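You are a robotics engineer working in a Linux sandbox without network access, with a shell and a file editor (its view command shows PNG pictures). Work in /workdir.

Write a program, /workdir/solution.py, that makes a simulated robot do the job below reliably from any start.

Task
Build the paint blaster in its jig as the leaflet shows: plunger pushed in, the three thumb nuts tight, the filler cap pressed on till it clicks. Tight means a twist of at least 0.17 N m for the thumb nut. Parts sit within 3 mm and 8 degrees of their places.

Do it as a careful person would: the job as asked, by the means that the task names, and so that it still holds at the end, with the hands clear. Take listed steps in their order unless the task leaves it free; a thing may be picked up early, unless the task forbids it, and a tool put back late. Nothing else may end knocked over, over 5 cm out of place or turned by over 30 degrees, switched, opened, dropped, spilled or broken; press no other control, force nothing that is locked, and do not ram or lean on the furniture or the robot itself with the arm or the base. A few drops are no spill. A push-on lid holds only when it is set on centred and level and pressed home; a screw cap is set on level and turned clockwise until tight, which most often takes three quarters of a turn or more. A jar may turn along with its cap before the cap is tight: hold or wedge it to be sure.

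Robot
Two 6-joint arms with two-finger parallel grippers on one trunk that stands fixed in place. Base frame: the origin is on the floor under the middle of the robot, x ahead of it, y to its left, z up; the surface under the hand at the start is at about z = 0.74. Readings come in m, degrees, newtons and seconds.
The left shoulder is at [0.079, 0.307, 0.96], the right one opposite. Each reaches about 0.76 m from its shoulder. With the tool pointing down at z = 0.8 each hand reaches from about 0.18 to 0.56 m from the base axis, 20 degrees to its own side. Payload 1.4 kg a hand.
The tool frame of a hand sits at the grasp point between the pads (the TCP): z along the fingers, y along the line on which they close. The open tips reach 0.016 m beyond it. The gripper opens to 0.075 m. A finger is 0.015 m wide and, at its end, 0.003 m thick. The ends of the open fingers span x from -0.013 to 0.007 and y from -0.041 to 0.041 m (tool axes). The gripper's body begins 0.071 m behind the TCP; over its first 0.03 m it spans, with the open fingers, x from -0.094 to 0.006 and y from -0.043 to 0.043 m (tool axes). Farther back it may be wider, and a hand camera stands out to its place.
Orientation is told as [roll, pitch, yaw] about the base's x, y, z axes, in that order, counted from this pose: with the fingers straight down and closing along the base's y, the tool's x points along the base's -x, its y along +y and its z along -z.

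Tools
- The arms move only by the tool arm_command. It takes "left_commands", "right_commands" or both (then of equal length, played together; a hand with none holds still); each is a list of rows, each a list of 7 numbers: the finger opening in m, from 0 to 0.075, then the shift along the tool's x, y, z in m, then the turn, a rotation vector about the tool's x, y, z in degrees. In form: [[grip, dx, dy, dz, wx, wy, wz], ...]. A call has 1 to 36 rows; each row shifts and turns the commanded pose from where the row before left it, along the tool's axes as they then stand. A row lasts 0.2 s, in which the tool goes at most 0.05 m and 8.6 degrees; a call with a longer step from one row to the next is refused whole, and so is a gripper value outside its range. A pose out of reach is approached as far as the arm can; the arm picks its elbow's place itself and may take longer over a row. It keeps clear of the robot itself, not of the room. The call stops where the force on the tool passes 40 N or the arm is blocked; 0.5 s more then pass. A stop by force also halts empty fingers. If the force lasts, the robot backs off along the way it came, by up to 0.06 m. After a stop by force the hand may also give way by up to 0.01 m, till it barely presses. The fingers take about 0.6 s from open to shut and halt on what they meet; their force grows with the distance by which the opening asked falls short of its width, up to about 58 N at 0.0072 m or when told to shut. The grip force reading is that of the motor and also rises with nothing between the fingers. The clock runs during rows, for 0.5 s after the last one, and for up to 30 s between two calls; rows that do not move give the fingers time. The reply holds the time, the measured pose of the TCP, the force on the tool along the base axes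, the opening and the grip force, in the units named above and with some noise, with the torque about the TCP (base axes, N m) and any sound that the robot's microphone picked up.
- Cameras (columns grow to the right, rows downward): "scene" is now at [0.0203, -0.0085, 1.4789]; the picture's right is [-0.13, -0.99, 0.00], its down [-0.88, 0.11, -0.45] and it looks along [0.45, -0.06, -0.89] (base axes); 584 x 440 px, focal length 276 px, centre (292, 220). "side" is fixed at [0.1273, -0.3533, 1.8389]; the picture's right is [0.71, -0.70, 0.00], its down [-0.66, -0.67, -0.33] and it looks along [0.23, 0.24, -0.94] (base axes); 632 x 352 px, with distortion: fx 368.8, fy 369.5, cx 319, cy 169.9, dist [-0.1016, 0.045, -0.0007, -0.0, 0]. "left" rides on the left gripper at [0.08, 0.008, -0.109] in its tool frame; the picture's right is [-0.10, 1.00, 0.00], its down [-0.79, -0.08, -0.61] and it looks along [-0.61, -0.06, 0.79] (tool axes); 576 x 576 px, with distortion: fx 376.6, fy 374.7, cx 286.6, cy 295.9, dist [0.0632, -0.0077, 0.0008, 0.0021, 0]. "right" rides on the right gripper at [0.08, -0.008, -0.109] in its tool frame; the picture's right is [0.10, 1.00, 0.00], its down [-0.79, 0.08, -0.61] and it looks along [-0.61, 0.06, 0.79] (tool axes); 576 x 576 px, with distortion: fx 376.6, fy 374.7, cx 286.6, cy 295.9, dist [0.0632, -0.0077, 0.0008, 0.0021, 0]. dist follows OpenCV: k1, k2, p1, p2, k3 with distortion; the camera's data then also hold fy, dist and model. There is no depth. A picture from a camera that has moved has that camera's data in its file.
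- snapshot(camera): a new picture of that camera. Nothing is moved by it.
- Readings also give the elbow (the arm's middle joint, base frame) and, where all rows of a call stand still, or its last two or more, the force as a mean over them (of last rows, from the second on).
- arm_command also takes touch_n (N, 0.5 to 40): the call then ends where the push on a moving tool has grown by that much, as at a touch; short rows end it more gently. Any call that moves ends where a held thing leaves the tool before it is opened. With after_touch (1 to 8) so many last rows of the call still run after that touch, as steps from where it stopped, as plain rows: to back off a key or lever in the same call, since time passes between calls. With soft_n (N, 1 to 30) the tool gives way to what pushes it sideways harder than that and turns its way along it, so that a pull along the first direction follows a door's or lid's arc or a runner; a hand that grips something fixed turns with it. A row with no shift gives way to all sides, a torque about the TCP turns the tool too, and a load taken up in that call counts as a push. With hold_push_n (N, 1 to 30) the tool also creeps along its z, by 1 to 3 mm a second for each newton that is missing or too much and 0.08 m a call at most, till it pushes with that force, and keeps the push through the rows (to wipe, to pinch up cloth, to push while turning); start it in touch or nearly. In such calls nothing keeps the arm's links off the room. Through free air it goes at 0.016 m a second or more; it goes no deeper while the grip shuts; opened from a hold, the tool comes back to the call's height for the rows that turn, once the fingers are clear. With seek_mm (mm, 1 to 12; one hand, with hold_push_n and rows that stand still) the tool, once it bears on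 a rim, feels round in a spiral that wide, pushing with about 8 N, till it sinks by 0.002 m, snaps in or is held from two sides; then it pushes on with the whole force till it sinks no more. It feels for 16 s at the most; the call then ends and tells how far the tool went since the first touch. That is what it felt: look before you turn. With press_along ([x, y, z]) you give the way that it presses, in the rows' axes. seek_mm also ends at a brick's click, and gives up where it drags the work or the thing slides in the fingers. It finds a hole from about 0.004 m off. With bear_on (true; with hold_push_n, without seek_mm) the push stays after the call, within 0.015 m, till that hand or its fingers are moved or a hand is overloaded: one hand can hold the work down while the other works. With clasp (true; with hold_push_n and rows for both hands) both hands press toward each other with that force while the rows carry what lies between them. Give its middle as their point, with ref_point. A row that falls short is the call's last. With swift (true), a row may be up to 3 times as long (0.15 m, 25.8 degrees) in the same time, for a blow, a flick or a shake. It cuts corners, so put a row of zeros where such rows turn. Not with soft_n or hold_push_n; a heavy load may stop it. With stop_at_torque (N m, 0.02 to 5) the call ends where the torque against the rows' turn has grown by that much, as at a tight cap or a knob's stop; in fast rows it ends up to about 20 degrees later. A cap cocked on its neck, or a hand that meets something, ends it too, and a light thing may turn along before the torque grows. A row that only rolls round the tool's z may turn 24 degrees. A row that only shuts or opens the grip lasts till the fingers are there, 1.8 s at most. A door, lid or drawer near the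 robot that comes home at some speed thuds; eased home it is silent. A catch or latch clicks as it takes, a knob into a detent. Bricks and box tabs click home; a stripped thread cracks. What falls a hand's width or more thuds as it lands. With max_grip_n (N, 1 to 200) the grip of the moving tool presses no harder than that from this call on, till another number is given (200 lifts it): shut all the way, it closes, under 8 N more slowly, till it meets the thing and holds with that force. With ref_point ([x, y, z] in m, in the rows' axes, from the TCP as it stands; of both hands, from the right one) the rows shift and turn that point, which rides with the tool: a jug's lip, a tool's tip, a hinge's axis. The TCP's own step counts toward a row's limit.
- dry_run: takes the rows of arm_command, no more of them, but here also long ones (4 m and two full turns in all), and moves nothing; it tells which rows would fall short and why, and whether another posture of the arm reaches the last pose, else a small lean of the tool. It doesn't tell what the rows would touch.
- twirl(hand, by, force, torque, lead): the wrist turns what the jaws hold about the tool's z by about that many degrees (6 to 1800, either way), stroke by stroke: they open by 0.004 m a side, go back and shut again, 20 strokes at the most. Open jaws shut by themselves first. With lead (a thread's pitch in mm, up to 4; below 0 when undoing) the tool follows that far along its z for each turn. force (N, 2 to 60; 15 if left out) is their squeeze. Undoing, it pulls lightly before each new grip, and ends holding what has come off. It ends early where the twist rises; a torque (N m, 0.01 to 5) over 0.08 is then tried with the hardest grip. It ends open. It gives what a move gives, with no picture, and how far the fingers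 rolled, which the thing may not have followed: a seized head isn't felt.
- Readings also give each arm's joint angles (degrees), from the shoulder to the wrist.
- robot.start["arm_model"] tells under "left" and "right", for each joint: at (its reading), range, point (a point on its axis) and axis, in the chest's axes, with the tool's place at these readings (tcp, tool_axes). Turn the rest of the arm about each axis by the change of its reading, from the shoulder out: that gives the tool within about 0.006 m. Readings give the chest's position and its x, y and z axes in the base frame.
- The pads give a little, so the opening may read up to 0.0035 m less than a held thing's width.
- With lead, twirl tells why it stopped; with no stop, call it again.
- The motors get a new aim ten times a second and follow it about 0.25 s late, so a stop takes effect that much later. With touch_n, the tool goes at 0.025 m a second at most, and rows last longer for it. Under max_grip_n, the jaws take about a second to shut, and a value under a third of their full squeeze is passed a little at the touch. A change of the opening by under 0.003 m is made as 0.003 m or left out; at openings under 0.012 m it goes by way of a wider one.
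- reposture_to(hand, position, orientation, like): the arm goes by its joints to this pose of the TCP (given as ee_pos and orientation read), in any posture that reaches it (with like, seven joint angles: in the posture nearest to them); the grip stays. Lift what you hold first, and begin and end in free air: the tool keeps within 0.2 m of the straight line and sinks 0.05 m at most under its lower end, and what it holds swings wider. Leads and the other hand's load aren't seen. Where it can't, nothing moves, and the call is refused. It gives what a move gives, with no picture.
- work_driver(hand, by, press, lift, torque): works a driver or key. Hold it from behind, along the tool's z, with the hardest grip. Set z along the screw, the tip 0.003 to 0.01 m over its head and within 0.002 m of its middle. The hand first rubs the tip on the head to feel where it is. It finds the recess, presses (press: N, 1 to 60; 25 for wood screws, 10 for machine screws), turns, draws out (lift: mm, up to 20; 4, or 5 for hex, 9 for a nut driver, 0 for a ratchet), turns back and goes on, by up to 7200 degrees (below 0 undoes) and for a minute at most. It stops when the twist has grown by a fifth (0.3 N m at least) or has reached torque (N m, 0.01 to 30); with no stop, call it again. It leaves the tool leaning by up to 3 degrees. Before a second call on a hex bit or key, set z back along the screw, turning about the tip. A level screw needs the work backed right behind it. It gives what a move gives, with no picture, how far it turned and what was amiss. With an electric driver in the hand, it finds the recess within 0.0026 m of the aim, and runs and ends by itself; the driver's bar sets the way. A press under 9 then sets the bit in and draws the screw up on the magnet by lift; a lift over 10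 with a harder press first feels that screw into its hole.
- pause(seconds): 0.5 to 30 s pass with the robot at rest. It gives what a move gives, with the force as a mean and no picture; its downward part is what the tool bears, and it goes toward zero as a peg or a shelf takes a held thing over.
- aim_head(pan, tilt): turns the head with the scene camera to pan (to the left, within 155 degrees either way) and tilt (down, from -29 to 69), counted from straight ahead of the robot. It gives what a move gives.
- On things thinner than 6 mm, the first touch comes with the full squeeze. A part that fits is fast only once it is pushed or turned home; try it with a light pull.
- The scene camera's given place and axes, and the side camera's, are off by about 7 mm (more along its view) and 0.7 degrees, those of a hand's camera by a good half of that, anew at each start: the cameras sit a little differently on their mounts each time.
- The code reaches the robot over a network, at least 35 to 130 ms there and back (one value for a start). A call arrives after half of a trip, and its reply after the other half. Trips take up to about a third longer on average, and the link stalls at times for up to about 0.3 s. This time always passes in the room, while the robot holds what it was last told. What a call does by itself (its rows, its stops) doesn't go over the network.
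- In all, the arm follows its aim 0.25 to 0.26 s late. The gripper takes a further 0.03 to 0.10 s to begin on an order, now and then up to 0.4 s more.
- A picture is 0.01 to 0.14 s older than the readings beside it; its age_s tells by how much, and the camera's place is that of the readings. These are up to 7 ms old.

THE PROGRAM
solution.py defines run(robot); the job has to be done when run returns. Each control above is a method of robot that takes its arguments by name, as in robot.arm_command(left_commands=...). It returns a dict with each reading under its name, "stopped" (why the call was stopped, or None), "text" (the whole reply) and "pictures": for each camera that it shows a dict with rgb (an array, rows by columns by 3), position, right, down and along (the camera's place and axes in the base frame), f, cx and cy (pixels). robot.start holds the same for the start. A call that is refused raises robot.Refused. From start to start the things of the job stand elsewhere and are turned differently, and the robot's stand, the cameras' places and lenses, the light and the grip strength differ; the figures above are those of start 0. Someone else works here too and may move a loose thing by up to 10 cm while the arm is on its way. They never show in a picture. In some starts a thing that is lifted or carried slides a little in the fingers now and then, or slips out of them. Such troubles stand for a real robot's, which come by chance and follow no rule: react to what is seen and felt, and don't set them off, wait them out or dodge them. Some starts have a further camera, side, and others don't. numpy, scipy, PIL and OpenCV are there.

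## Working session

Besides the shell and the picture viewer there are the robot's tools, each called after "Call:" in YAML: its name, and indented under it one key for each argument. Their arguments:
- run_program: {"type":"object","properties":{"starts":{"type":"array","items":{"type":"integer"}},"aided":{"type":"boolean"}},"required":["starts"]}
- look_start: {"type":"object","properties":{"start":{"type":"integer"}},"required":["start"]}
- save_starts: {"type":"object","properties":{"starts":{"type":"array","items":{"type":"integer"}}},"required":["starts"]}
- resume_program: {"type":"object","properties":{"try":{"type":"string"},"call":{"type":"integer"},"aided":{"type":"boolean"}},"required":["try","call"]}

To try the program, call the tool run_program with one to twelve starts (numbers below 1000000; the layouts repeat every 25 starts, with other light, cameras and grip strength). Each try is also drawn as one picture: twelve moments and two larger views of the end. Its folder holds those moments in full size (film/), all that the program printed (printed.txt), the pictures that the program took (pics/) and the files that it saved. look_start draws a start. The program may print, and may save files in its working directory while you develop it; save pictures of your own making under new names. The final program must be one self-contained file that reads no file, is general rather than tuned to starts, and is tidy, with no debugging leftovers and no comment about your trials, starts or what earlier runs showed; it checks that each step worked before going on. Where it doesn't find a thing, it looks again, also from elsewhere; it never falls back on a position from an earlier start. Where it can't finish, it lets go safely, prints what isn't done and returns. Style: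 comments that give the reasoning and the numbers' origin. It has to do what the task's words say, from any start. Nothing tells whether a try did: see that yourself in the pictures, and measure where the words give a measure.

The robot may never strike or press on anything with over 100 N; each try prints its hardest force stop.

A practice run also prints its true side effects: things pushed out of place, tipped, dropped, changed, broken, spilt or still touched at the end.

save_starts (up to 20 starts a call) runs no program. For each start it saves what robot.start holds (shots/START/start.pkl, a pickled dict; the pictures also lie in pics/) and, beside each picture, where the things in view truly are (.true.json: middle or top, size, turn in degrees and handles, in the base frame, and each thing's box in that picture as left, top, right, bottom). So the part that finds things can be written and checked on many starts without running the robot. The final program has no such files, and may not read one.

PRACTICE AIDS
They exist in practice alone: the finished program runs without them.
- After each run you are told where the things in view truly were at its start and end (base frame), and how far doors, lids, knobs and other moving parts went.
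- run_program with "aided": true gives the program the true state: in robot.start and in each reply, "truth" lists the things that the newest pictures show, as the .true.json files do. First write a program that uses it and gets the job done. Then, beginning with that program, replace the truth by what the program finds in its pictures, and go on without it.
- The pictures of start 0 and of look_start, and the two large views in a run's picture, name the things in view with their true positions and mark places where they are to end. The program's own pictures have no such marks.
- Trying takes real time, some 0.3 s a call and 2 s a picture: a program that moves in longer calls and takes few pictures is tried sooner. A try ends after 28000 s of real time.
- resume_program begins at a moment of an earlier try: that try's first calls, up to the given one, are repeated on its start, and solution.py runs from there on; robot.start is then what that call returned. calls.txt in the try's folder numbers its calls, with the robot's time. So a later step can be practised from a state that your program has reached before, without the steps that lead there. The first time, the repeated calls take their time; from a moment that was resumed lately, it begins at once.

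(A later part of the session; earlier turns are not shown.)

```bash
cd /workdir; cat src/d_arm.py src/e_bench.py
```

```text
# ---------------------------------------------------------------------------------------------
# The arms. Link lengths and joint ranges are those of robot.start['arm_model']; both arms are
# alike once the joints are counted the same way round.
# ---------------------------------------------------------------------------------------------
UPPER, FORE, BEND = 264.0, 252.24, 13.76      # the elbow is straight when it reads BEND degrees
FLIP = pose(np.diag([-1.0, 1.0, -1.0]))       # the tool's axes when the fingers point straight down
WRIST_TO_TOOL = shift(-44, 0, -166.3) @ FLIP
# The joints keep 5 degrees off their stops, and the elbow 22 off the straight, where it loses control.
LOWEST, HIGHEST = np.array([(-110, -83, 36, -83, -83, -113), (110, 113, 170, 83, 83, 113)], float)
GRACE = np.array([4, 4, 10, 4, 4, 4])         # how far beyond these a joint is ever sent
WIDE = 75.0         # the widest opening
CRUISE = TABLE + 72     # the studs end 52 above the table; hand and load travel 20 higher
# What the readings don't know: joint offsets (degrees), the place of the arm's foot (mm), the
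# camera's seat (mm, radians) and the play in the gears (degrees), which is new after every move.
ERROR_SPREAD = np.r_[[3.0] * 6, [12.0] * 3, spread_of(4.5, 0.45), [0.16] * 6]
# Measured by pressing on the board: the joints' stiffness in N m a radian, and their friction in degrees.
STIFFNESS = np.array([80, 80, 80, 10, 10, 10])
FRICTION = (0.3, 0.48, 0.25, 0.35, 0.28, 0.28)
OFFSETS, FOOT, SEAT, PLAY = slice(0, 6), slice(6, 9), slice(9, 15), slice(15, 21)


    """This attempt came to nothing, but another may do better."""


class Replan(Again):
    """The part is there, but doesn't lie as the plan had it."""


def forward(q):
    """The tool's pose, seen from the arm's foot, for six joint angles in degrees."""
    return (turn(Z, q[0]) @ shift(20) @ turn(Y, q[1]) @ shift(z=UPPER) @ turn(Y, q[2] - 90) @ shift(245, 0, 60)
            @ turn(Y, q[3] - 90) @ shift(z=-74) @ turn(X, q[4]) @ turn(Z, q[5]) @ WRIST_TO_TOOL)


def inverse(T):
    """The joint angles for one pose or many, elbow up. Out of reach, the elbow comes out bent backward."""
    x, y, z = np.moveaxis(T @ inv(WRIST_TO_TOOL), (-2, -1), (0, 1))[:3]
    swing = np.arctan2(y[3], x[3])
    x, y = x * np.cos(swing) + y * np.sin(swing), y * np.cos(swing) - x * np.sin(swing)
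    pitch = np.arctan2(x[2], z[2])
    out, up = x[3] + 74 * np.sin(pitch) - 20, z[3] + 74 * np.cos(pitch)
    c = (out ** 2 + up ** 2 - UPPER ** 2 - FORE ** 2) / (2 * UPPER * FORE)
    elbow = np.arccos(np.clip(c, -1, 1)) + np.minimum(1 - c, 0)
    lean = np.arctan2(out, up) - np.arctan2(FORE * np.sin(elbow), UPPER + FORE * np.cos(elbow))
    q = np.stack([swing, lean, elbow, pitch - lean - elbow, -np.arcsin(y[2]), np.arctan2(y[0], y[1])], -1)
    return np.degrees(q) + (0, 0, BEND, 180 - BEND, 0, 0)


def eased(poses, mm, degrees):
    """Poses along a path, at most that far apart, which start and end slowly."""
    steps = np.array([untwist(inv(A) @ B) for A, B in zip(poses, poses[1:])])
    length = np.maximum(np.linalg.norm(steps[:, :3], axis=1) / mm,
                        np.degrees(np.linalg.norm(steps[:, 3:], axis=1)) / degrees) + 1e-6
    rows = np.arange(np.ceil(length.sum() + min(length.sum(), 2)))
    speed = np.minimum(np.minimum(rows, rows[::-1]) + 1, 2.5)
    at = np.interp(np.cumsum(speed) / speed.sum() * length.sum(), np.r_[0, np.cumsum(length)], np.arange(len(poses)))
    index = np.minimum(at.astype(int), len(steps) - 1)
    return [poses[i] @ twist(steps[i] * (s - i)) for i, s in zip(index, at)]


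def slopes_of(predict, errors):
    back, probes = inv(predict(errors)), np.diag(ERROR_SPREAD * 1e-4)
    return np.array([untwist(back @ predict(errors + e)) for e in probes]).T / probes.diagonal()


def tool_at(p, yaw, lean=0.0, roll=0.0):
    """The tool at p with its camera behind it as seen along yaw, and the fingers leaning forward."""
    return flat(*p, yaw) @ turn(Y, -lean) @ turn(X, roll) @ FLIP


class Arm:
    """One arm with its camera. It takes and gives true poses in the world, and learns its own errors."""

    def __init__(self, robot, name):
        self.robot, self.name = robot, name
        self.side = 1 if name == 'left' else -1
        self.foot = np.array(robot.start['chest position']) * 1000 + (60, 300 * self.side, 0)
        self.errors, self.doubt = np.zeros(len(ERROR_SPREAD)), np.diag(ERROR_SPREAD ** 2)
        # Each joint's sag and friction in degrees, and their covariance.
        self.lag = np.c_[np.zeros(6), FRICTION]
        self.lag_doubt = np.tile(np.diag([0.3, 0.1]) ** 2, (6, 1, 1))
        self.opening, self.heard = WIDE, ''
        # The part in the fingers, the grasp on it, and its pose in the tool frame.
        self.load = self.grasp = self.held = None
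        self.take(robot.start)
        self.aim = self.read
        self.told_seat = inv(self.read) @ Picture(robot.start['pictures'][name]).told

    def take(self, reply):
        turned = Rotation.from_euler('xyz', reply[self.name + '_orientation'], degrees=True).as_matrix()
        self.read = pose(turned, np.array(reply[self.name + '_ee_pos']) * 1000) @ FLIP
        self.width = reply[self.name + '_gripper_width'] * 1000
        self.force, self.moment = (np.array(reply[self.name + key]) for key in ('_force', '_moment'))
        self.heard += str(reply.get('heard') or '')

    def placed(self, read, errors):
        q = inverse(shift(*-self.foot) @ read) + errors[OFFSETS] + errors[PLAY]
        return shift(*self.foot + errors[FOOT]) @ forward(q)

    @property
    def tool(self):
        return self.placed(self.read, self.errors)

    @property
    def holding(self):
        return self.load is not None and self.width > self.grasp.width - 6

    def seat(self, errors=None):
        """The camera's pose in the tool frame."""
        return self.told_seat @ twist((self.errors if errors is None else errors)[SEAT])

    def joints(self, T):
        """What the joints read when the tool truly is at T."""
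        return inverse(shift(*-self.foot - self.errors[FOOT]) @ T) - self.errors[OFFSETS] - self.errors[PLAY]

    def slack(self, T):
        """Degrees that the joints have to spare at T; below zero it is out of reach."""
        q = self.joints(T)
        return np.minimum(q - LOWEST, HIGHEST - q).min(-1)

    def camera(self, errors):
        return self.placed(self.read, errors) @ self.seat(errors)

    def bearing(self, p):
        return np.degrees(np.arctan2(p[1] - self.foot[1], p[0] - self.foot[0]))

    def facing(self, swing, out, z, lean=0.0):
        """The tool that far out from the foot, with its wrist straight."""
        return tool_at(apply(flat(*self.foot[:2], z, swing), (out, 0, 0)), swing, lean)

    def spread(self, predict):
        """The standard deviations of a pose that `predict` tells from the errors."""
        H = slopes_of(predict, self.errors)
        return np.sqrt((H @ self.doubt @ H.T).diagonal())

    def learn(self, predict, seen, cover):
        """Iterated Kalman step: such a pose was seen, with that covariance."""
        x = self.errors
        for _ in range(3):
            H = slopes_of(predict, x)
            gain = self.doubt @ H.T @ np.linalg.inv(H @ self.doubt @ H.T + cover)
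            x = self.errors + gain @ (untwist(inv(predict(x)) @ seen) + H @ (x - self.errors))
        self.errors, self.doubt = x, self.doubt - gain @ H @ self.doubt

    def touched(self, z):
        """Learns from the finger tips resting lightly on that level."""
        tips = np.array([(x, y * self.width, 16) for x in (-11, 7) for y in (-0.5, 0.5)])
        tip = shift(*tips[apply(self.tool, tips)[:, 2].argmin()])
        # The tips are felt about half a mm before they are seen to touch.
        seen = shift(*(self.tool @ tip)[:2, 3], z + 0.5)
        say('touched', (self.tool @ tip)[2, 3] - z - 0.5)  # dev
        self.learn(lambda e: shift(*(self.placed(self.read, e) @ tip)[:3, 3]), seen, np.diag([1e4, 1e4, 0.3 ** 2, 1, 1, 1]))

    def loosen(self, share):
        """After a move, that share of the play is unknown again."""
        keep = np.ones(len(self.errors))
        keep[PLAY] = np.sqrt(1 - share)
        self.errors = self.errors * keep
        self.doubt = self.doubt * np.outer(keep, keep) + np.diag((1 - keep ** 2) * ERROR_SPREAD ** 2)

    def send(self, aims, **options):
        """Commands these (joint angles, opening) pairs, one a row."""
        aims = [(shift(*self.foot) @ forward(np.clip(q, LOWEST - GRACE, HIGHEST + GRACE)), opening) for q, opening in aims]
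        while aims:
            rows = []
            while aims and len(rows) < 36:
                # A step beyond the robot's limits of 50 mm and 8.6 degrees (thrice that if swift) is split.
                step, self.opening = untwist(inv(self.aim) @ aims[0][0]), float(np.clip(aims[0][1], 0, WIDE))
                size = max(np.linalg.norm(step[:3]) / 49, np.degrees(np.linalg.norm(step[3:])) / 8.5)
                size /= 3 if options.get('swift') else 1
                step = step / np.ceil(size) if size > 1 else step
                self.aim = self.aim @ twist(step) if size > 1 else aims.pop(0)[0]
                rows.append([self.opening / 1000, *(step[:3] / 1000).tolist(), *np.degrees(step[3:]).tolist()])
            reply = self.robot.arm_command(**{self.name + '_commands': rows}, **options)
            self.take(reply)
            if reply['stopped'] or 'out of reach' in reply['text']:
                # The robot has cut its commanded pose back, so the sag has to be learned anew.
                self.aim = self.read
                self.lag_doubt += np.diag([0.5, 0]) ** 2
                raise Again(reply['stopped'] or 'the robot found a pose out of reach')

    def drive(self, legs, mm, degrees):
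        """For each row along the legs: the joint angles, the way that each joint turns, and the opening."""
        start, opening = self.tool, self.opening
        rows = [(self.joints(start), np.zeros(6), opening)]
        for leg in legs:
            if np.isscalar(leg):
                # The arm follows a quarter of a second late: a row lets it arrive before the fingers move.
                opening = leg
                rows += [rows[-1], (*rows[-1][:2], opening)]
                continue
            path = [start] + eased([start, *np.reshape(leg, (-1, 4, 4))], mm, degrees)
            angles, start = self.joints(np.array(path)), path[-1]
            steps = np.diff(angles, axis=0)
            # A joint with under 0.04 degrees to go is better left alone.
            ways = np.sign(steps) * np.minimum(np.abs(steps).sum(0) / 0.04, 1) ** 2
            rows += [(q, way, opening) for q, way in zip(angles[1:], ways)]
        return map(np.array, zip(*rows[1:]))

    def move(self, *legs, mm=42.0, degrees=7.5, free=True, push=(0, 0, 0), **options):
        """Moves through the legs, each a pose, a list of poses or an opening, and comes to rest after each.

        Friction holds each joint some tenths of a degree behind its aim, so the aim leads by that
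        much; at the end it goes to the middle of the dead band, lest the joint creep. What a move
        through free air still misses teaches the sag and the friction.
        """
        q, ways, openings = self.drive(legs, mm, degrees)
        sag, stick = self.lag[:, 0] + self.give(push, (0, 0, 10)), self.lag[:, 1]
        free = free and not np.any(push)
        aims = list(zip(q + sag + stick * ways, openings))
        length = np.abs(np.diff(np.vstack([self.joints(self.tool), q]), axis=0)).sum(0)
        self.send([*aims, aims[-1], aims[-1], (q[-1] + sag, openings[-1])], **options)
        note('move', self.name, length, ways[-1], q[-1], self.joints(self.tool), self.lag.copy(), free, mm)  # dev
        if free:
            self.lag_doubt += np.diag([1, 0.03]) * min(0.02 + 0.005 * length.max(), 0.3) ** 2
            for j, miss in enumerate(q[-1] - self.joints(self.tool)):
                H, P = np.array([1, ways[-1, j]]), self.lag_doubt[j]
                if abs(H[1]) > 0.9:
                    gain = P @ H / (H @ P @ H + 0.15 ** 2)
                    self.lag[j] += gain * np.clip(miss, -0.8, 0.8)
                    self.lag_doubt[j] = P - np.outer(gain, H @ P)
            self.lag[:, 1] = np.maximum(self.lag[:, 1], 0.02)
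        self.loosen(min(1.0, 0.3 + length.max() / 10))

    def give(self, force, point):
        """How far each joint's aim must lie beyond it for that force (N) at a point in the tool frame."""
        q = self.joints(self.tool)
        slopes = np.array([apply(forward(q + d), point) - apply(forward(q), point) for d in np.eye(6) * 1e-3])
        return np.degrees(np.degrees(slopes @ force) / STIFFNESS)

    def fingers(self, opening, **options):
        self.send([(inverse(shift(*-self.foot) @ self.aim), opening)] * 2, **options)

    def snapshot(self):
        pic = Picture(self.robot.snapshot(camera=self.name)['pictures'][self.name])
        # The camera's told place is the newest reading, and with more digits.
        self.read = pic.told @ inv(self.told_seat)
        pic.cam = self.camera(self.errors)
        return pic
# ---------------------------------------------------------------------------------------------
# The bench: what stands where, how the hands get about, and how the jig calibrates them.
# ---------------------------------------------------------------------------------------------
class Failed(Exception):
    """A step that couldn't be done."""


class Part:
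    """A part at the pose T. It lies flat on that level; with None, its height and tilt have to be seen, too."""

    def __init__(self, kind, T, level=TABLE):
        self.kind, self.level, self.score, self.seated = kind, level, 0.0, False
        self.put(T)

    def put(self, T):
        B = T @ inv(self.kind.lies)
        self.T = T if self.level is None else flat(*B[:2, 3], self.level, yaw_of(B)) @ self.kind.lies

    @property
    def merit(self):
        """A grey outline may also fit a piece of something else, as the barrel's does the plunger's rod."""
        return self.score - 0.12 * (self.kind.paint == 'metal')

    @property
    def body(self):
        return self.kind.shape, self.T

    @property
    def middle(self):
        return apply(self.T, self.kind.shape.middle)


def clearance(body, others):
    """About the least distance in mm from a body to the others as it is lowered to its pose."""
    shape, T = body
    middle = apply(T, shape.middle)
    return min([other.room(apply(inv(B) @ T, shape.skin)) for other, B in others
                if np.linalg.norm((apply(B, other.middle) - middle)[:2]) < shape.radius + other.radius + MARGINS[-1]],
               default=MARGINS[-1])


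def floor(P, bodies):
    """The height of what lies under each of the points."""
    roofs = [shape.roof_at(apply(inv(T), P))[:, MARGINS.index(0)] + T[2, 3] for shape, T in bodies]
    return np.maximum(np.max(roofs, axis=0), TABLE)


def lowest(bodies):
    return min(apply(T, shape.verts)[:, 2].min() for shape, T in bodies)


class Bench:
    def __init__(self, robot):
        self.robot = robot
        self.arms = [Arm(robot, 'left'), Arm(robot, 'right')]
        self.jig = self.leaflet = None
        self.landmark = JIG
        self.parts = []
        # What has come to nothing: how often each grasp missed, and the parts that had to be sought again.
        self.misses, self.doubted = collections.Counter(), []

    def bodies(self, but=None):
        """All that is known to lie on the table."""
        return [(JIG, self.jig)] + [p.body for p in self.parts if p is not but]

    @property
    def stands(self):
        """What a loose part may have come to lie on."""
        return [(JIG, self.jig)] + [p.body for p in self.parts if p.seated or p.kind is REST]

    def on_rest(self, P):
        """Whether any of the points is over the plunger rest, or within 3 mm of it."""
        return any((np.abs(apply(inv(rest.T), P)[..., :2]) < REST.size[:2] / 2 + 3).all(-1).any()
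                   for rest in self.loose(REST))

    def on_jig(self, kind, T):
        return np.mean(floor(apply(T, kind.shape.skin), [(JIG, self.jig)]) > TABLE + 1) > 0.1

    def level(self, kind, T):
        """The level that a loose part at T lies on; None if it may be propped on some edge."""
        if self.on_jig(kind, T):
            return None
        if kind is REST or not self.on_rest(apply(T, kind.shape.skin)):
            return TABLE
        return TABLE + REST_TOP * self.on_rest(apply(T, kind.shape.middle)) if kind.shape.radius < 20 else None

    def loose(self, kind):
        return [p for p in self.parts if p.kind is kind and not p.seated]

    @property
    def furniture(self):
        return [PLATE, self.leaflet] if self.leaflet else [PLATE]

    def room(self, arm, T, opening, but=None):
        """The room round the hand at T. The leaflet and the robot's plate are known 9 mm less well than the parts."""
        hand = hand_shape(round(opening))
        read = shift(*arm.foot) @ forward(arm.joints(T))
        return min(clearance((hand, T), self.bodies(but)), clearance((hand, T), self.furniture) - 9,
                   clearance((hand, read), [KEEP_OUT]) - 2)

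    def space(self, part, T):
        """The room round a part that lies on the table at T."""
        corners = apply(inv(self.jig) @ T, part.kind.shape.verts)[:, :2]
        return min(clearance((part.kind.shape, T), self.bodies(but=part) + [self.leaflet]),
                   (corners - TOP[0]).min(), (TOP[1] - corners).min())

    def travel(self, arm, goal):
        """Up, across by the joints and down."""
        def carried(T):
            return [(hand_shape(round(arm.width)), T)] + ([(arm.load.kind.shape, T @ arm.held)] if arm.load else [])

        def raised(T):
            return shift(z=max(0.0, CRUISE - lowest(carried(T)))) @ T

        def across(*stops):
            q = [arm.joints(T) for T in stops]
            q = np.vstack([np.linspace(a, b, int(np.abs(b - a).max() / 5) + 2) for a, b in zip(q, q[1:])])
            return [raised(arm.placed(shift(*arm.foot) @ forward(v), arm.errors)) for v in q]

        up, over = raised(arm.tool), raised(goal)
        # Where the leaflet or the robot's plate is in the way, the hand goes by way of mid-air.
        ways = [[up, over]] + [[up] + [arm.facing(arm.bearing(T[:3, 3]), out, 930) for T in (up, over)] + [over]
                               for out in (380, 300)]
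        for stops in ways:
            path = across(*stops)
            room = [min(clearance(b, self.furniture + [KEEP_OUT]) for b in carried(T)) for T in path]
            if min(room) >= min(18, room[0], room[-1]):
                break
        arm.move(*[leg for leg, far in ((up, gap(arm.tool, up)[0] > 1), (path, True),
                                        (goal, gap(goal, over)[0] > 1)) if far])

    def park(self, arm):
        """Folded and swung outward, the arm is clear of the other one and of the head's view."""
        goal = arm.facing(45 * arm.side, 235, 980)
        if gap(arm.tool, goal)[0] > 40:
            self.travel(arm, goal)

    def nearest(self, p):
        return self.arms[int(p[1] < 0)]

    def make_way(self, arm):
        self.park(self.arms[arm is self.arms[0]])

    def find_jig(self):
        """The shell is one of the large teal patches in the head's view."""
        for pan, tilt in ((None, None), (0, 55), (20, 60), (-20, 60)):
            if tilt:
                self.robot.aim_head(pan=pan, tilt=tilt)
            pic = Picture(self.robot.snapshot(camera='scene')['pictures']['scene'])
            fits = []
            for px in patches(hued(pic, 'teal', np.ones(pic.size[::-1], bool)))[:4]:
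                # The muzzle points to the right, and the shell's middle of area is at (93, 20).
                T = flat(*pic.on_level(px.mean(0), TABLE + BOARD + 8)[0, :2], TABLE + BOARD, -90) @ shift(-93, -20)
                fits += search(pic, JIG, T, 45, np.arange(-15, 16, 3), count=2)
            best = max(fits, key=lambda f: f.score, default=None)
            if best and best.score > 0.28:
                self.jig = flat(*best.T[:2, 3], TABLE + BOARD, yaw_of(best.T))
                # The leaflet stands somewhere behind the jig and faces the robot.
                fits = search(pic, LEAFLET, self.jig @ flat(105, 275, -BOARD, 90), 240, np.arange(-30, 31, 2), count=6)
                self.leaflet = LEAFLET, max(fits, key=lambda f: f.score).T
                return
        raise Failed('the jig is not in sight')

    def hand_in(self, arm, pic, pieces='fingers roots body'):
        return hand_shape(round(arm.width), pieces), pic.cam @ inv(arm.seat())

    def fix_camera(self, arm, pic):
        """Learns where the camera sits on the hand from the outline of the fingers."""
        shape, T = self.hand_in(arm, pic, 'fingers')
        spread = arm.spread(arm.seat)
        fit = Fit(pic, shape, T, 2 * spread + spread_of(0.3, 0.05), 24 if spread.max() > 1.5 else 3.5,
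                  [self.hand_in(arm, pic, 'roots body')], pic.cam)
        if fit.score > 0.6:
            # The model of the fingers is good to some tenths of a mm, however often they are seen.
            cover = np.linalg.inv(fit.info + np.diag(spread_of(20, 3) ** -2.0)) * 4 + np.diag(spread_of(0.3, 0.05) ** 2)
            arm.learn(arm.seat, inv(fit.T) @ pic.cam, cover)
            pic.cam = arm.camera(arm.errors)
        return fit

    def look(self, arm):
        """A picture from the hand's camera, with its pose as well known as can be."""
        pic = arm.snapshot()
        if not arm.load and arm.width > 40:
            self.fix_camera(arm, pic)
        pic.fixed = self.fix(arm, pic)
        pic.hand = self.hand_in(arm, pic)
        return pic

    def fix(self, arm, pic):
        """Learns from the jig where the camera truly is. Gives False if the jig doesn't show well."""
        others = [self.hand_in(arm, pic)]
        others += [p.body for p in self.parts if p.seated and (p.kind is not COVER or self.landmark is JIG)]
        if arm.load:
            others.append((arm.load.kind.shape, arm.tool @ arm.held))
        spread = arm.spread(arm.camera)
        reach = pic.f[0] * np.linalg.norm(spread[3:]) + pic.scale(self.jig[:3, 3]) * np.linalg.norm(spread[:3])
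        spread = 2 * spread + spread_of(3, 0.7)

        def refined(T, reach):
            return Fit(pic, self.landmark, T, spread, reach, others, pic.cam, most=900)

        fit = refined(self.jig, min(6 + 1.5 * reach, 24))
        if fit.length < 300:
            return False
        if fit.score < 0.5:
            guesses = search(pic, self.landmark, self.jig, 70 if reach > 20 else 20, np.arange(-9, 10, 3), others, 3)
            fit = max([fit] + [refined(g.T, 16) for g in guesses], key=lambda f: f.score)
        if fit.score < 0.36:
            return False
        cover = np.linalg.inv(fit.info + np.diag(spread_of(50, 8) ** -2.0)) * 4
        arm.learn(arm.camera, self.jig @ inv(fit.T) @ pic.cam, cover)
        pic.cam = arm.camera(arm.errors)
        return True

    def visit(self, arm, p, distance, angle=0, leans=(0, 15, 30, 45)):
        """A picture of p from that far and about that many degrees to the side; None if there's no such view."""
        for lean, more in itertools.product(leans, (0, -20, 20, -40, 40, -70, 70)):
            T = tool_at((0, 0, 0), arm.bearing(p) + angle + more, lean)
            # The fingers begin 33 degrees off the tool's axis; the free half's middle is at 18.
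            eye = arm.seat()[:3, 3] + distance * apply(turn(Y, -18), Z)
            T = shift(*p - apply(T, eye)) @ T
            if arm.slack(T) > 3 and lowest([(hand_shape(round(WIDE)), T)]) > CRUISE and self.room(arm, T, WIDE) >= 13:
                self.make_way(arm)
                arm.opening = WIDE
                try:
                    self.travel(arm, T)
                except Again:
                    continue
                return self.look(arm)
        return None
```

```bash
cd /workdir; cat src/f_find.py src/g_plan.py
```

```text
# ---------------------------------------------------------------------------------------------
# Finding the loose parts. Patches in the picture only suggest them: the table bears splashes of
# the same paints, so the outline has to fit as well, and in every picture that shows the place.
# ---------------------------------------------------------------------------------------------
def backdrop(bench, pic, astray):
    """Gives a function that masks the pixels in which nothing is known but table, wood or teal, as named.

    The jig counts only when something has gone astray.
    """
    px = np.stack(np.meshgrid(*[np.arange(2, n, 4) for n in pic.size]), -1)
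    P = pic.on_level(px, TABLE)
    place = apply(inv(bench.jig), P)[:, :2]
    # Beyond 600 mm a pixel is too coarse for the small parts.
    near = ((place > TOP[0] - 25) & (place < TOP[1])).all(1) & (np.linalg.norm(P - pic.cam[:3, 3], axis=1) < 600)
    known = bench.stands + [pic.hand, *bench.furniture] + [p.body for p in bench.parts if p.score > 0.55 and not p.seated]
    _, _, seen, who = cast([(shape, inv(pic.cam) @ T) for shape, T in known], pic.rays(px)[near])
    paint = np.full(len(P), -1)
    paint[near] = np.where((who != 0) | astray, seen, -1)
    paint = cv2.resize(paint.reshape(px.shape[:2]).astype(np.int16), pic.size.tolist(), interpolation=cv2.INTER_NEAREST)
    return lambda *names: cv2.erode(np.isin(paint, [PAINT_INDEX[n] for n in names]).astype(np.uint8), disc(9)) > 0


def suggestions(bench, pic, kinds, astray):
    """(kind, where the middle of its painted portion may be) for each patch of a fitting hue and size."""
    before = backdrop(bench, pic, astray)
    table = before('table')
    if table.sum() < 2000:
        return
    # On the table, grey parts show by their sharp edges alone; shadows are softer than 3.5% a pixel.
    tone = tones(pic.layer(0.9))
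    sharp = np.hypot(*np.gradient(tone[..., 0])) > 0.035
    gaudy = np.linalg.norm(tone[..., 1:] - np.median(tone[table][:, 1:], axis=0), axis=2) > 0.25
    grey = sharp & before('table', 'wood') & (cv2.dilate(gaudy.astype(np.uint8), disc(7)) == 0)
    grey = (grey | (before('wood', 'teal') & ~gaudy)).astype(np.uint8)
    grey = patches(cv2.morphologyEx(cv2.morphologyEx(grey, cv2.MORPH_CLOSE, disc(11)), cv2.MORPH_OPEN, disc(5)))
    for kind in kinds:
        for px in grey if kind.paint in ('white', 'metal', 'black') else patches(
                hued(pic, kind.paint, table) & before(*{'table', 'wood', 'teal'} - {kind.paint})):
            z = TABLE + REST_TOP + kind.patch[2]
            for _ in range(2):
                z = np.median(floor(pic.on_level(px, z), bench.stands)) + kind.patch[2]
            (x, y), sides, _ = cv2.minAreaRect(pic.on_level(px, z)[:, :2].astype(np.float32))
            if 0.6 * kind.size[0] < max(sides) < 1.35 * np.linalg.norm(kind.size) + 14 and min(sides) > 0.4 * kind.size[1]:
                yield kind, np.array([x, y, z])


def refit(bench, pic, part, reach=7.0):
    """The part fitted anew within `reach` mm of where it is believed to be.

    Even on a known level its height is left free, as the camera's own may be off by 2 mm.
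    """
    spread = spread_of((6, 6, 3), (12, 5, 8)) if part.level is None else spread_of((6, 6, 2), (0.5, 0.5, 8))
    return Fit(pic, part.kind.shape, part.T, spread, reach * pic.scale(part.middle), [pic.hand] + bench.bodies(but=part),
               part.T @ shift(*part.kind.shape.middle), most=300)


def seek_out(bench, pic, kind, p):
    """The best fit of that kind of part with its painted portion near p."""
    turns, fits = np.arange(0, kind.period or 1, 4 if kind is COVER else 7.5), []
    # Near the jig or the rest, it may also be propped up on them.
    around = p + kind.size[0] * 2 * np.array([(np.cos(a), np.sin(a), 0) for a in range(44)]) * np.linspace(0, 1, 44)[:, None]
    propped = floor(p[None], [(JIG, bench.jig)])[0] > TABLE + 1 or (kind is PLUNGER and bench.on_rest(around))
    for T, level in [(pose(kind.lies[:3, :3], p), True), (shift(*p + 2 * Z), False)][:1 + propped]:
        fits += search(pic, kind.shape, T @ shift(*-kind.patch), 7 + 0.12 * kind.size[0], turns, [pic.hand] + bench.stands,
                       4, kind.patch, level)
    return max(fits, key=lambda f: f.score, default=None)


def overlap(a, b):
    return (REST not in (a.kind, b.kind) or a.kind is b.kind) and min(clearance(a.body, [b.body]), clearance(b.body, [a.body])) < -2


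def bore_sign(bench, pic, part):
    """1 if the picture shows a bore at the cylinder's +x end or a shut -x end, -1 if the reverse, else 0."""
    fit = refit(bench, pic, part, 5)
    sight = unit(apply(inv(fit.T), pic.cam[:3, 3]) - CYLINDER.shape.middle)
    end, a = np.sign(sight[0]), np.arange(12) * np.pi / 6
    P = apply(fit.T, [np.c_[np.full(12, 40 * end), r * np.cos(a), 14 + r * np.sin(a)] for r in (2.5, 9.5)])
    px, hiding = pic.pixels(P), [(s, inv(pic.cam) @ T) for s, T in [pic.hand] + bench.bodies(but=part)]
    # An end shows well enough when it is seen at 25 degrees or more.
    if fit.score < 0.35 or abs(sight[0]) < 0.42 or not pic.inside(px).all():
        return 0
    if (cast(hiding, pic.rays(px))[0] < apply(inv(pic.cam), P)[..., 2].ravel()).any():
        return 0
    middle, rim = np.median(tones(sample(pic.layer(0.6), px))[..., 0], axis=1)
    say('bore', pic.call, round(fit.score, 2), round(sight[0], 2), round(pic.scale(part.middle), 2), round(rim - middle, 2))  # dev
    # The bore is at least a third darker than the face round it.
    return end if rim - middle > 0.22 else -end


def find_bore(bench, part, pics):
    """Turns the cylinder's pose so that +x is its open end, and takes more pictures if need be."""
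    sign = sum(bore_sign(bench, pic, part) for pic in pics if pic.inside(pic.pixels(part.middle)))
    arm = bench.nearest(part.middle)
    for angle in (0, 180, 25, 205):
        angle = wrap(yaw_of(part.T) + angle - arm.bearing(part.middle))
        if abs(sign) < 2 and abs(angle) < 110 and (pic := bench.visit(arm, part.middle, 240, angle, (30, 45, 15, 0))):
            sign += bore_sign(bench, pic, part)
    say('BORE', sign)  # dev
    part.T = part.T @ turn(Z, 180 * (sign < 0))


def weigh(bench, pics, part):
    """Gives the part a score from the five nearest views of it; they also tell its height and tilt, if need be."""
    views = [pic for pic in pics if pic.inside(pic.pixels(part.middle)) and 0.6 < pic.scale(part.middle) < 6]
    views = sorted(views, key=lambda pic: -pic.scale(part.middle))[:5]
    for reach in (9, 6, 5) if part.level is None else (5,):
        fits = [fit for fit in (refit(bench, pic, part, reach) for pic in views) if fit.clear > 0.7]
        if not fits:
            return
        if part.level is None:
            part.put(blend([fit for fit in fits if fit.score >= 0.7 * max(f.score for f in fits)], 1.5))
    # Near views count most. A little weight on zero favours what is seen more than once.
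    weights = np.array([fit.length for fit in fits]) + 1
    part.score = weights @ [fit.score for fit in fits] / (weights.sum() + 0.1 * weights.max())
    # What was twice tried for in vain at one place is likely no part at all.
    vain = sum(d.kind is part.kind and np.linalg.norm(d.middle - part.middle) < 12 for d in bench.doubted)
    part.score *= 0.8 ** max(vain - 1, 0)


def find_parts(bench, pics, wanted, least=0.28, lost=None):
    """Adds to the bench's parts the best-founded ones of the wanted kinds. Gives the kinds that are still missing."""
    tried, found = [], []
    hints = [(pic, *hint) for pic in pics for hint in suggestions(bench, pic, dict.fromkeys(wanted), bool(bench.doubted))]
    if lost:
        hints += [(pic, lost.kind, apply(lost.T, lost.kind.patch)) for pic in pics]
    for pic, kind, p in sorted(hints, key=lambda h: -h[0].scale(h[2])):
        known = any(f.kind.paint == kind.paint and f.score > 0.55 and f.kind.shape.depth_of(apply(inv(f.T), [p]))[0] > -6
                    for f in found + bench.parts)
        if known or sum(k is kind and np.linalg.norm(p - q) < 12 for k, q in tried) >= 3:
            continue
        tried.append((kind, p))
        fit = seek_out(bench, pic, kind, p)
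        if fit and fit.score > 0.3 and fit.clear > 0.6:
            found.append(Part(kind, blend([fit]), bench.level(kind, fit.T)))
            weigh(bench, pics, found[-1])
    wanted = list(wanted)
    for part in sorted(found, key=lambda f: -f.merit):
        # Two things can't be in one place; the better-founded one stays.
        rivals = [p for p in bench.parts if overlap(part, p)]
        if part.score > least and part.kind in wanted and all(not p.seated and p.merit < part.merit for p in rivals):
            bench.parts = [p for p in bench.parts if p not in rivals] + [part]
            wanted.remove(part.kind)
            if part.kind is CYLINDER:
                find_bore(bench, part, pics)
    bench.rivals = found  # dev
    say('FOUND', [(p.kind.name, p.middle.round().tolist(), round(p.score, 2), p in bench.parts) for p in found], 'MISSING', [k.name for k in wanted])  # dev
    return wanted


# The views of each arm's half of the table: ahead of the jig's middle and to the arm's side of it,
# distance and angle. The first four, of the jig, also calibrate the arm.
VIEWS = [(0, 0, 400, 0), (0, 0, 280, 70), (0, 0, 280, -70), (0, 0, 260, 0),
         (200, 110, 360, 0), (200, 360, 380, 0), (30, 400, 380, 0), (-110, 380, 380, 0), (-110, 130, 340, 0)]


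def survey(bench, wanted, angle=0):
    """Looks over the whole table. Gives the kinds that are still missing."""
    pics = [bench.visit(arm, apply(bench.jig, (105 - aside * arm.side, ahead, 0)), distance, turned + angle)
            for arm in bench.arms for ahead, aside, distance, turned in VIEWS]
    pics = [pic for pic in pics if pic]
    # The rest comes first, since other things may lie on it.
    if not bench.loose(REST):
        find_parts(bench, pics, [REST], 0.45)
    return find_parts(bench, pics, wanted)


def locate(bench, kind, lost):
    """Finds one more part of that kind: round the place where the lost one was, if any, else anywhere."""
    if lost in bench.parts:
        bench.parts.remove(lost)
        bench.doubted.append(lost)
    if lost:
        pics, near = [], np.r_[lost.middle[:2], TABLE]
        for distance, angle in ((330, 0), (260, 60), (260, -60), (430, 20)):
            if pic := bench.visit(bench.nearest(near), near, distance, angle):
                pics.append(pic)
                if len(pics) > 1 and not find_parts(bench, pics, [kind], 0.42 if len(pics) < 4 else 0.34, lost):
                    return
    for angle in (40, -40):
        if not survey(bench, [kind], angle):
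            return
    raise Failed(f'the {kind.name} is nowhere to be seen')
# ---------------------------------------------------------------------------------------------
# Planning grasps. Pointing down, a hand reaches only 490 mm from its foot, and parts lie up to
# 700 away; so the fingers may lean about the line on which they close, which leaves the pads flat.
# ---------------------------------------------------------------------------------------------
LEANS = (0, 10, 20, 28, 35, 41, 46, -12, -24)      # beyond 46 degrees the camera meets the table
STROKE = 48.0       # the plunger is laid into the muzzle's notch with its tip 5 mm short of the cylinder
SWING = 60.0        # the hand swings this many degrees to either side as it turns a nut


class Grasp:
    """A way to hold a part: T is the tool's pose in the part's frame, pivot the middle between the pads."""

    def __init__(self, kind, grip, yaw, lean, along):
        x, y, _, self.width, tips, bear, _ = grip
        T = tool_at((0, 0, 0), 0, lean)
        pad = apply(T, [(u, 0, z) for z in np.arange(16, -9, -1.0)
                        for u in np.arange(6, np.interp(-z, (-16, 8), (-4.9, -26.7)), -1.0)])
        bearing = pad[pad[:, 2] - pad[:, 2].min() < 2 * (bear - tips)]
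        self.pivot = flat(x, y, tips, yaw) @ shift(along)
        self.T = self.pivot @ shift(-bearing[:, 0].mean(), 0, -pad[:, 2].min()) @ T
        self.cost = (lean / 32) ** 2 + abs(along) / 40 + 0.5 * kind.grips.index(grip) + 0.2 * (lean < 0)
        self.lean = lean  # dev

    def opening(self, spare):
        return min(self.width + spare, WIDE)


@functools.cache
def grasps_of(kind):
    """The grasps in which the open fingers touch no other piece of the part, nor the camera the table."""
    grasps = [Grasp(kind, grip, yaw, lean, along) for grip in kind.grips for lean in LEANS for along in grip[6]
              for yaw in (range(0, kind.period or 1, 20) if grip[2] is None else (grip[2] - 90, grip[2] + 90))]
    return [g for g in grasps if clearance((hand_shape(round(g.opening(6))), g.T), [(kind.shape, np.eye(4))]) >= 1
            and lowest([(hand_shape(0, 'body wrist'), g.T)]) > 10]


def alike(kind, T):
    """The poses in which a part fills the same space as at T."""
    return np.array([T @ turn(Z, a) for a in range(0, 360, kind.period or 15)])


def strain(arm, T):
    """A cost for working at each of the poses and 50 mm above it; infinite out of reach."""
    slack = np.minimum(arm.slack(T), arm.slack(shift(z=50) @ T))
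    return np.where(slack < 0, np.inf, 1.5 * np.maximum(0.0, 1 - slack / 14) ** 2)


class Hold:
    """An arm with a grasp on a part at T, and how much wider than the part the fingers may open there."""

    def __init__(self, arm, grasp, T, spare, cost=0.0):
        self.arm, self.grasp, self.T, self.spare, self.cost = arm, grasp, T, spare, cost


def stations(kind):
    """The poses that a part passes in the jig, seen from its seat."""
    if kind is PLUNGER:
        return np.array([shift(STROKE), np.eye(4)])
    if kind is NUT:
        return np.array([turn(Z, a) for a in np.linspace(SWING, -SWING, 5)])
    return np.eye(4)[None]


def holds(bench, part, T, seated=False, among=None):
    """The cheapest hold on the part at T for each pair of arm and grasp that has one."""
    kind, found = part.kind, {}
    path, turned = stations(kind) if seated else np.eye(4)[None], alike(kind, T)
    # In the jig the fingers only have to let go; on the table they need room for error.
    openings = [(0, 14 if kind is NUT else 4, 0)] if seated else [(0, 22, 4), (0.3, 14, 3), (0.7, 9, 1), (2.5, 6, 0)]
    for arm, grasp in among or [(a, g) for a in bench.arms for g in grasps_of(kind)]:
        costs, best = strain(arm, turned[:, None] @ path @ grasp.T).max(1) + bench.misses[arm, grasp], np.inf
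        for k in np.argsort(costs):
            for extra, spare, need in openings:
                if costs[k] + extra < best:
                    room = min(bench.room(arm, S, grasp.opening(spare), part) for S in turned[k] @ path @ grasp.T)
                    cost = costs[k] + extra + max(0, 3 - room) / 4
                    if room >= need and cost < best:
                        # An awkward grasp matters more in the jig than on the table.
                        best, found[arm, grasp] = cost, Hold(arm, grasp, turned[k], spare, cost + seated * grasp.cost / 2)
    return found


def free_spots(bench, part):
    """Places on the table with room round them."""
    spots = apply(bench.jig, [(x, y, -BOARD) for x in range(-400, 621, 20) for y in range(-130, 231, 20)])
    room = np.min([-shape.depth_of(apply(inv(T), spots + (0, 0, 4)))
                   for shape, T in bench.bodies(but=part) + [bench.leaflet]], axis=0)
    return spots[room > 0.4 * part.kind.shape.radius + 26]


def staging(bench, part, takings, seatings):
    """The cheapest way to lay the part down where it can be taken for its seat: (cost, taking, laying)."""
    def various(holds):
        """The cheapest of each arm, lean and direction."""
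        ranked = sorted(holds, key=lambda h: -h.cost - h.grasp.cost)
        best = {(h.arm, *np.round(h.grasp.T[:3, :3], 2).flat): h for h in ranked}
        return sorted(best.values(), key=lambda h: h.cost + h.grasp.cost)[:40]

    kind, firsts, ends = part.kind, various(takings.values()), various(seatings.values())
    if not firsts:
        return np.inf, None, None
    # The arm that seats the part may also take it in another way and turn it once more.
    if ends[0].arm is not firsts[0].arm:
        ends += various([Hold(ends[0].arm, g, None, 0, ends[0].cost + ends[0].grasp.cost + 1.5) for g in grasps_of(kind)])
    spots = np.array([shift(*spot) for spot in free_spots(bench, part)]).reshape(-1, 1, 4, 4)
    places = spots @ np.array([turn(Z, a) for a in range(0, 360, 20)]) @ shift(*-kind.shape.middle[:2]) @ kind.lies
    lay = np.dstack([strain(h.arm, places @ inv(part.T) @ h.T @ h.grasp.T) + h.cost + h.grasp.cost / 2 for h in firsts])
    retake = np.dstack([strain(h.arm, places @ h.grasp.T) + h.cost + h.grasp.cost for h in ends])
    retake = retake if kind.period else retake.min(1, keepdims=True).repeat(places.shape[1], 1)
    # Short ways are best, and the hand is cramped within 300 mm of the robot's middle.
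    way = np.linalg.norm(spots[..., :3, 3] - part.middle, axis=-1) / 1500 + np.maximum(300 - spots[..., 0, 3], 0) / 100
    costs, best = way + lay.min(2) + retake.min(2), (np.inf, None, None)
    for k in zip(*np.unravel_index(np.argsort(costs, None)[:1500], costs.shape)):
        if costs[k] >= best[0] - 0.1:
            break
        first, end = firsts[lay[k].argmin()], ends[retake[k].argmin()]
        laid = places[k] @ inv(part.T) @ first.T
        if (bench.space(part, places[k]) >= 13
                and bench.room(first.arm, laid @ first.grasp.T, first.grasp.opening(14), part) >= 4):
            for then in holds(bench, part, places[k], among=[(end.arm, end.grasp)]).values():
                if costs[k] + then.cost / 2 < best[0]:
                    best = costs[k] + then.cost / 2, first, Hold(first.arm, first.grasp, laid, 14)
    return best


def plan(bench, part, seatings):
    """(cost, taking, setting down): straight to the part's seat, or first to a handier place on the table."""
    takings = holds(bench, part, part.T)
    best = min([(takings[key].cost + end.cost + end.grasp.cost, takings[key], end)
                for key, end in seatings.items() if key in takings], key=lambda p: p[0], default=(np.inf, None, None))
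    # Laying a part down and taking it again is as much trouble as a lean of 40 degrees.
    if best[0] > min(h.cost + h.grasp.cost for h in seatings.values()) + 1.6:
        cost, first, end = staging(bench, part, takings, seatings)
        if cost + 1.5 < best[0]:
            return cost + 1.5, first, end
    return best


# ---------------------------------------------------------------------------------------------
# A part that no hand can take is first slid over the table: pinched askew, or pulled with the
# tips of the shut fingers, which reach about 50 mm farther than any grasp.
# ---------------------------------------------------------------------------------------------
def handiness(bench, part, T):
    """About how many degrees the joints have to spare in the handiest grasp; steep ones count most."""
    grasps = grasps_of(part.kind)
    tools, costs = alike(part.kind, T)[:, None] @ np.array([g.T for g in grasps]), np.array([g.cost for g in grasps])
    cramped = max(300 - apply(T, part.kind.shape.middle)[0], 0) / 4
    return max((np.minimum(arm.slack(tools), 15) - 6 * costs).max() for arm in bench.arms) - cramped


def feasible(bench, part, tools, openings, costs):
    """The cheapest few (arm, tool pose, opening) with which a hand comes down clear of everything."""
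    costs = np.array([costs + strain(arm, tools) for arm in bench.arms])
    found = []
    for a, k in zip(*np.unravel_index(np.argsort(costs, None)[:3000], costs.shape)):
        if costs[a, k] == np.inf or len(found) == 12:
            break
        hand = hand_shape(round(openings[k])), tools[k]
        if (clearance(hand, [part.body]) >= 2 and lowest([hand]) > TABLE + 1
                and bench.room(bench.arms[a], tools[k], openings[k], part) >= 3):
            found.append((bench.arms[a], tools[k], openings[k]))
    return found


def pinches(bench, part):
    """Grasps turned about the vertical, and tilted about the pads' width with the lower finger kept up."""
    found = []
    for grasp in grasps_of(part.kind):
        for skew in (0, 20, -20, 40, -40) if part.kind.period else (0,):
            opening = min((grasp.width + 12 * abs(np.sin(np.radians(skew)))) / np.cos(np.radians(skew)) + 14, WIDE)
            for tilt in (0, 12, -12):
                G = grasp.pivot @ turn(Z, skew) @ turn(X, tilt) @ inv(grasp.pivot) @ grasp.T
                G = shift(z=max(2 - lowest([(hand_shape(round(opening), 'fingers'), G)]), 0)) @ G
                found += [(T @ G, opening, grasp.cost + abs(skew) / 30 + abs(tilt) / 12) for T in alike(part.kind, part.T)]
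    return feasible(bench, part, *map(np.array, zip(*found)))


def hooks(bench, part, way):
    """The shut fingers just behind an edge that lets them push the part that way."""
    steps = np.arange(-part.kind.shape.radius - 5, part.kind.shape.radius + 5, 4)
    grid = part.middle + [(x, y, 0) for x in steps for y in steps]
    edge = floor(grid + 6 * way, bench.bodies())
    grid[:, 2] = np.maximum(floor(grid, bench.bodies()) + 2.5, edge - 7)
    grid = grid[(edge > grid[:, 2] + 4) & (edge > floor(grid + 6 * way, bench.bodies(but=part)))]
    # A push far from the middle mostly turns the part.
    aside = np.abs((grid - part.middle) @ np.cross(Z, way)) / 8
    tools, costs = [], []
    for yaw, lean, roll in itertools.product(range(-180, 180, 30), (0, 20, 35, 46), (0, 20, -20, 35, -35, 45, -45, 54, -54)):
        T = tool_at((0, 0, 0), yaw, lean, roll)
        V = apply(T, hand_shape(0).verts)
        tip = V[V[:, 2] < V[:, 2].min() + 0.5].mean(0)
        if lowest([(hand_shape(0, 'body wrist'), T)]) > tip[2] + 6:
            for behind in (4, 9, 15):
                tools += [shift(*p) @ T for p in grid - behind * way - tip]
                costs += list(aside + behind / 10 + (np.degrees(np.arccos(-T[2, 2])) / 35) ** 2)
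    return feasible(bench, part, np.array(tools), np.zeros(len(tools)), np.array(costs)) if tools else []


def plan_nudge(bench, part):
    """(arm, tool pose, opening, the motions that the part goes through) for the most helpful nudge."""
    def motions(heading, far, angle):
        way = apply(turn(Z, heading), X)
        return [shift(*part.middle + share * far * way) @ turn(Z, share * angle) @ shift(*-part.middle)
                for share in np.linspace(0, 1, 6)[1:]]

    def gain(move):
        return handiness(bench, part, motions(*move)[-1] @ part.T) - move[1] / 50 - abs(move[2]) / 40 - now

    pinched, need, now = pinches(bench, part), min(9, bench.space(part, part.T)), handiness(bench, part, part.T)
    hooked = functools.cache(lambda heading: hooks(bench, part, apply(turn(Z, heading), X)))
    moves = [(heading, far, angle) for heading in range(0, 360, 30) for far in (0, 30, 60, 100) if far or not heading
             for angle in ((0, 25, -25, 50, -50) if pinched and part.kind.period else (0,)) if far or angle]
    for move in sorted(moves, key=gain, reverse=True):
        path = motions(*move)
        if all(bench.space(part, M @ part.T) >= need for M in path):
            for arm, T, opening in pinched or hooked(move[0]):
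                if all(strain(arm, M @ T) < np.inf and bench.room(arm, M @ T, opening, part) >= 3 for M in path):
                    say('nudge', part.kind.name, move, gain(move), opening)  # dev
                    return arm, T, opening, path
    raise Failed(f'the {part.kind.name} is out of reach')
```

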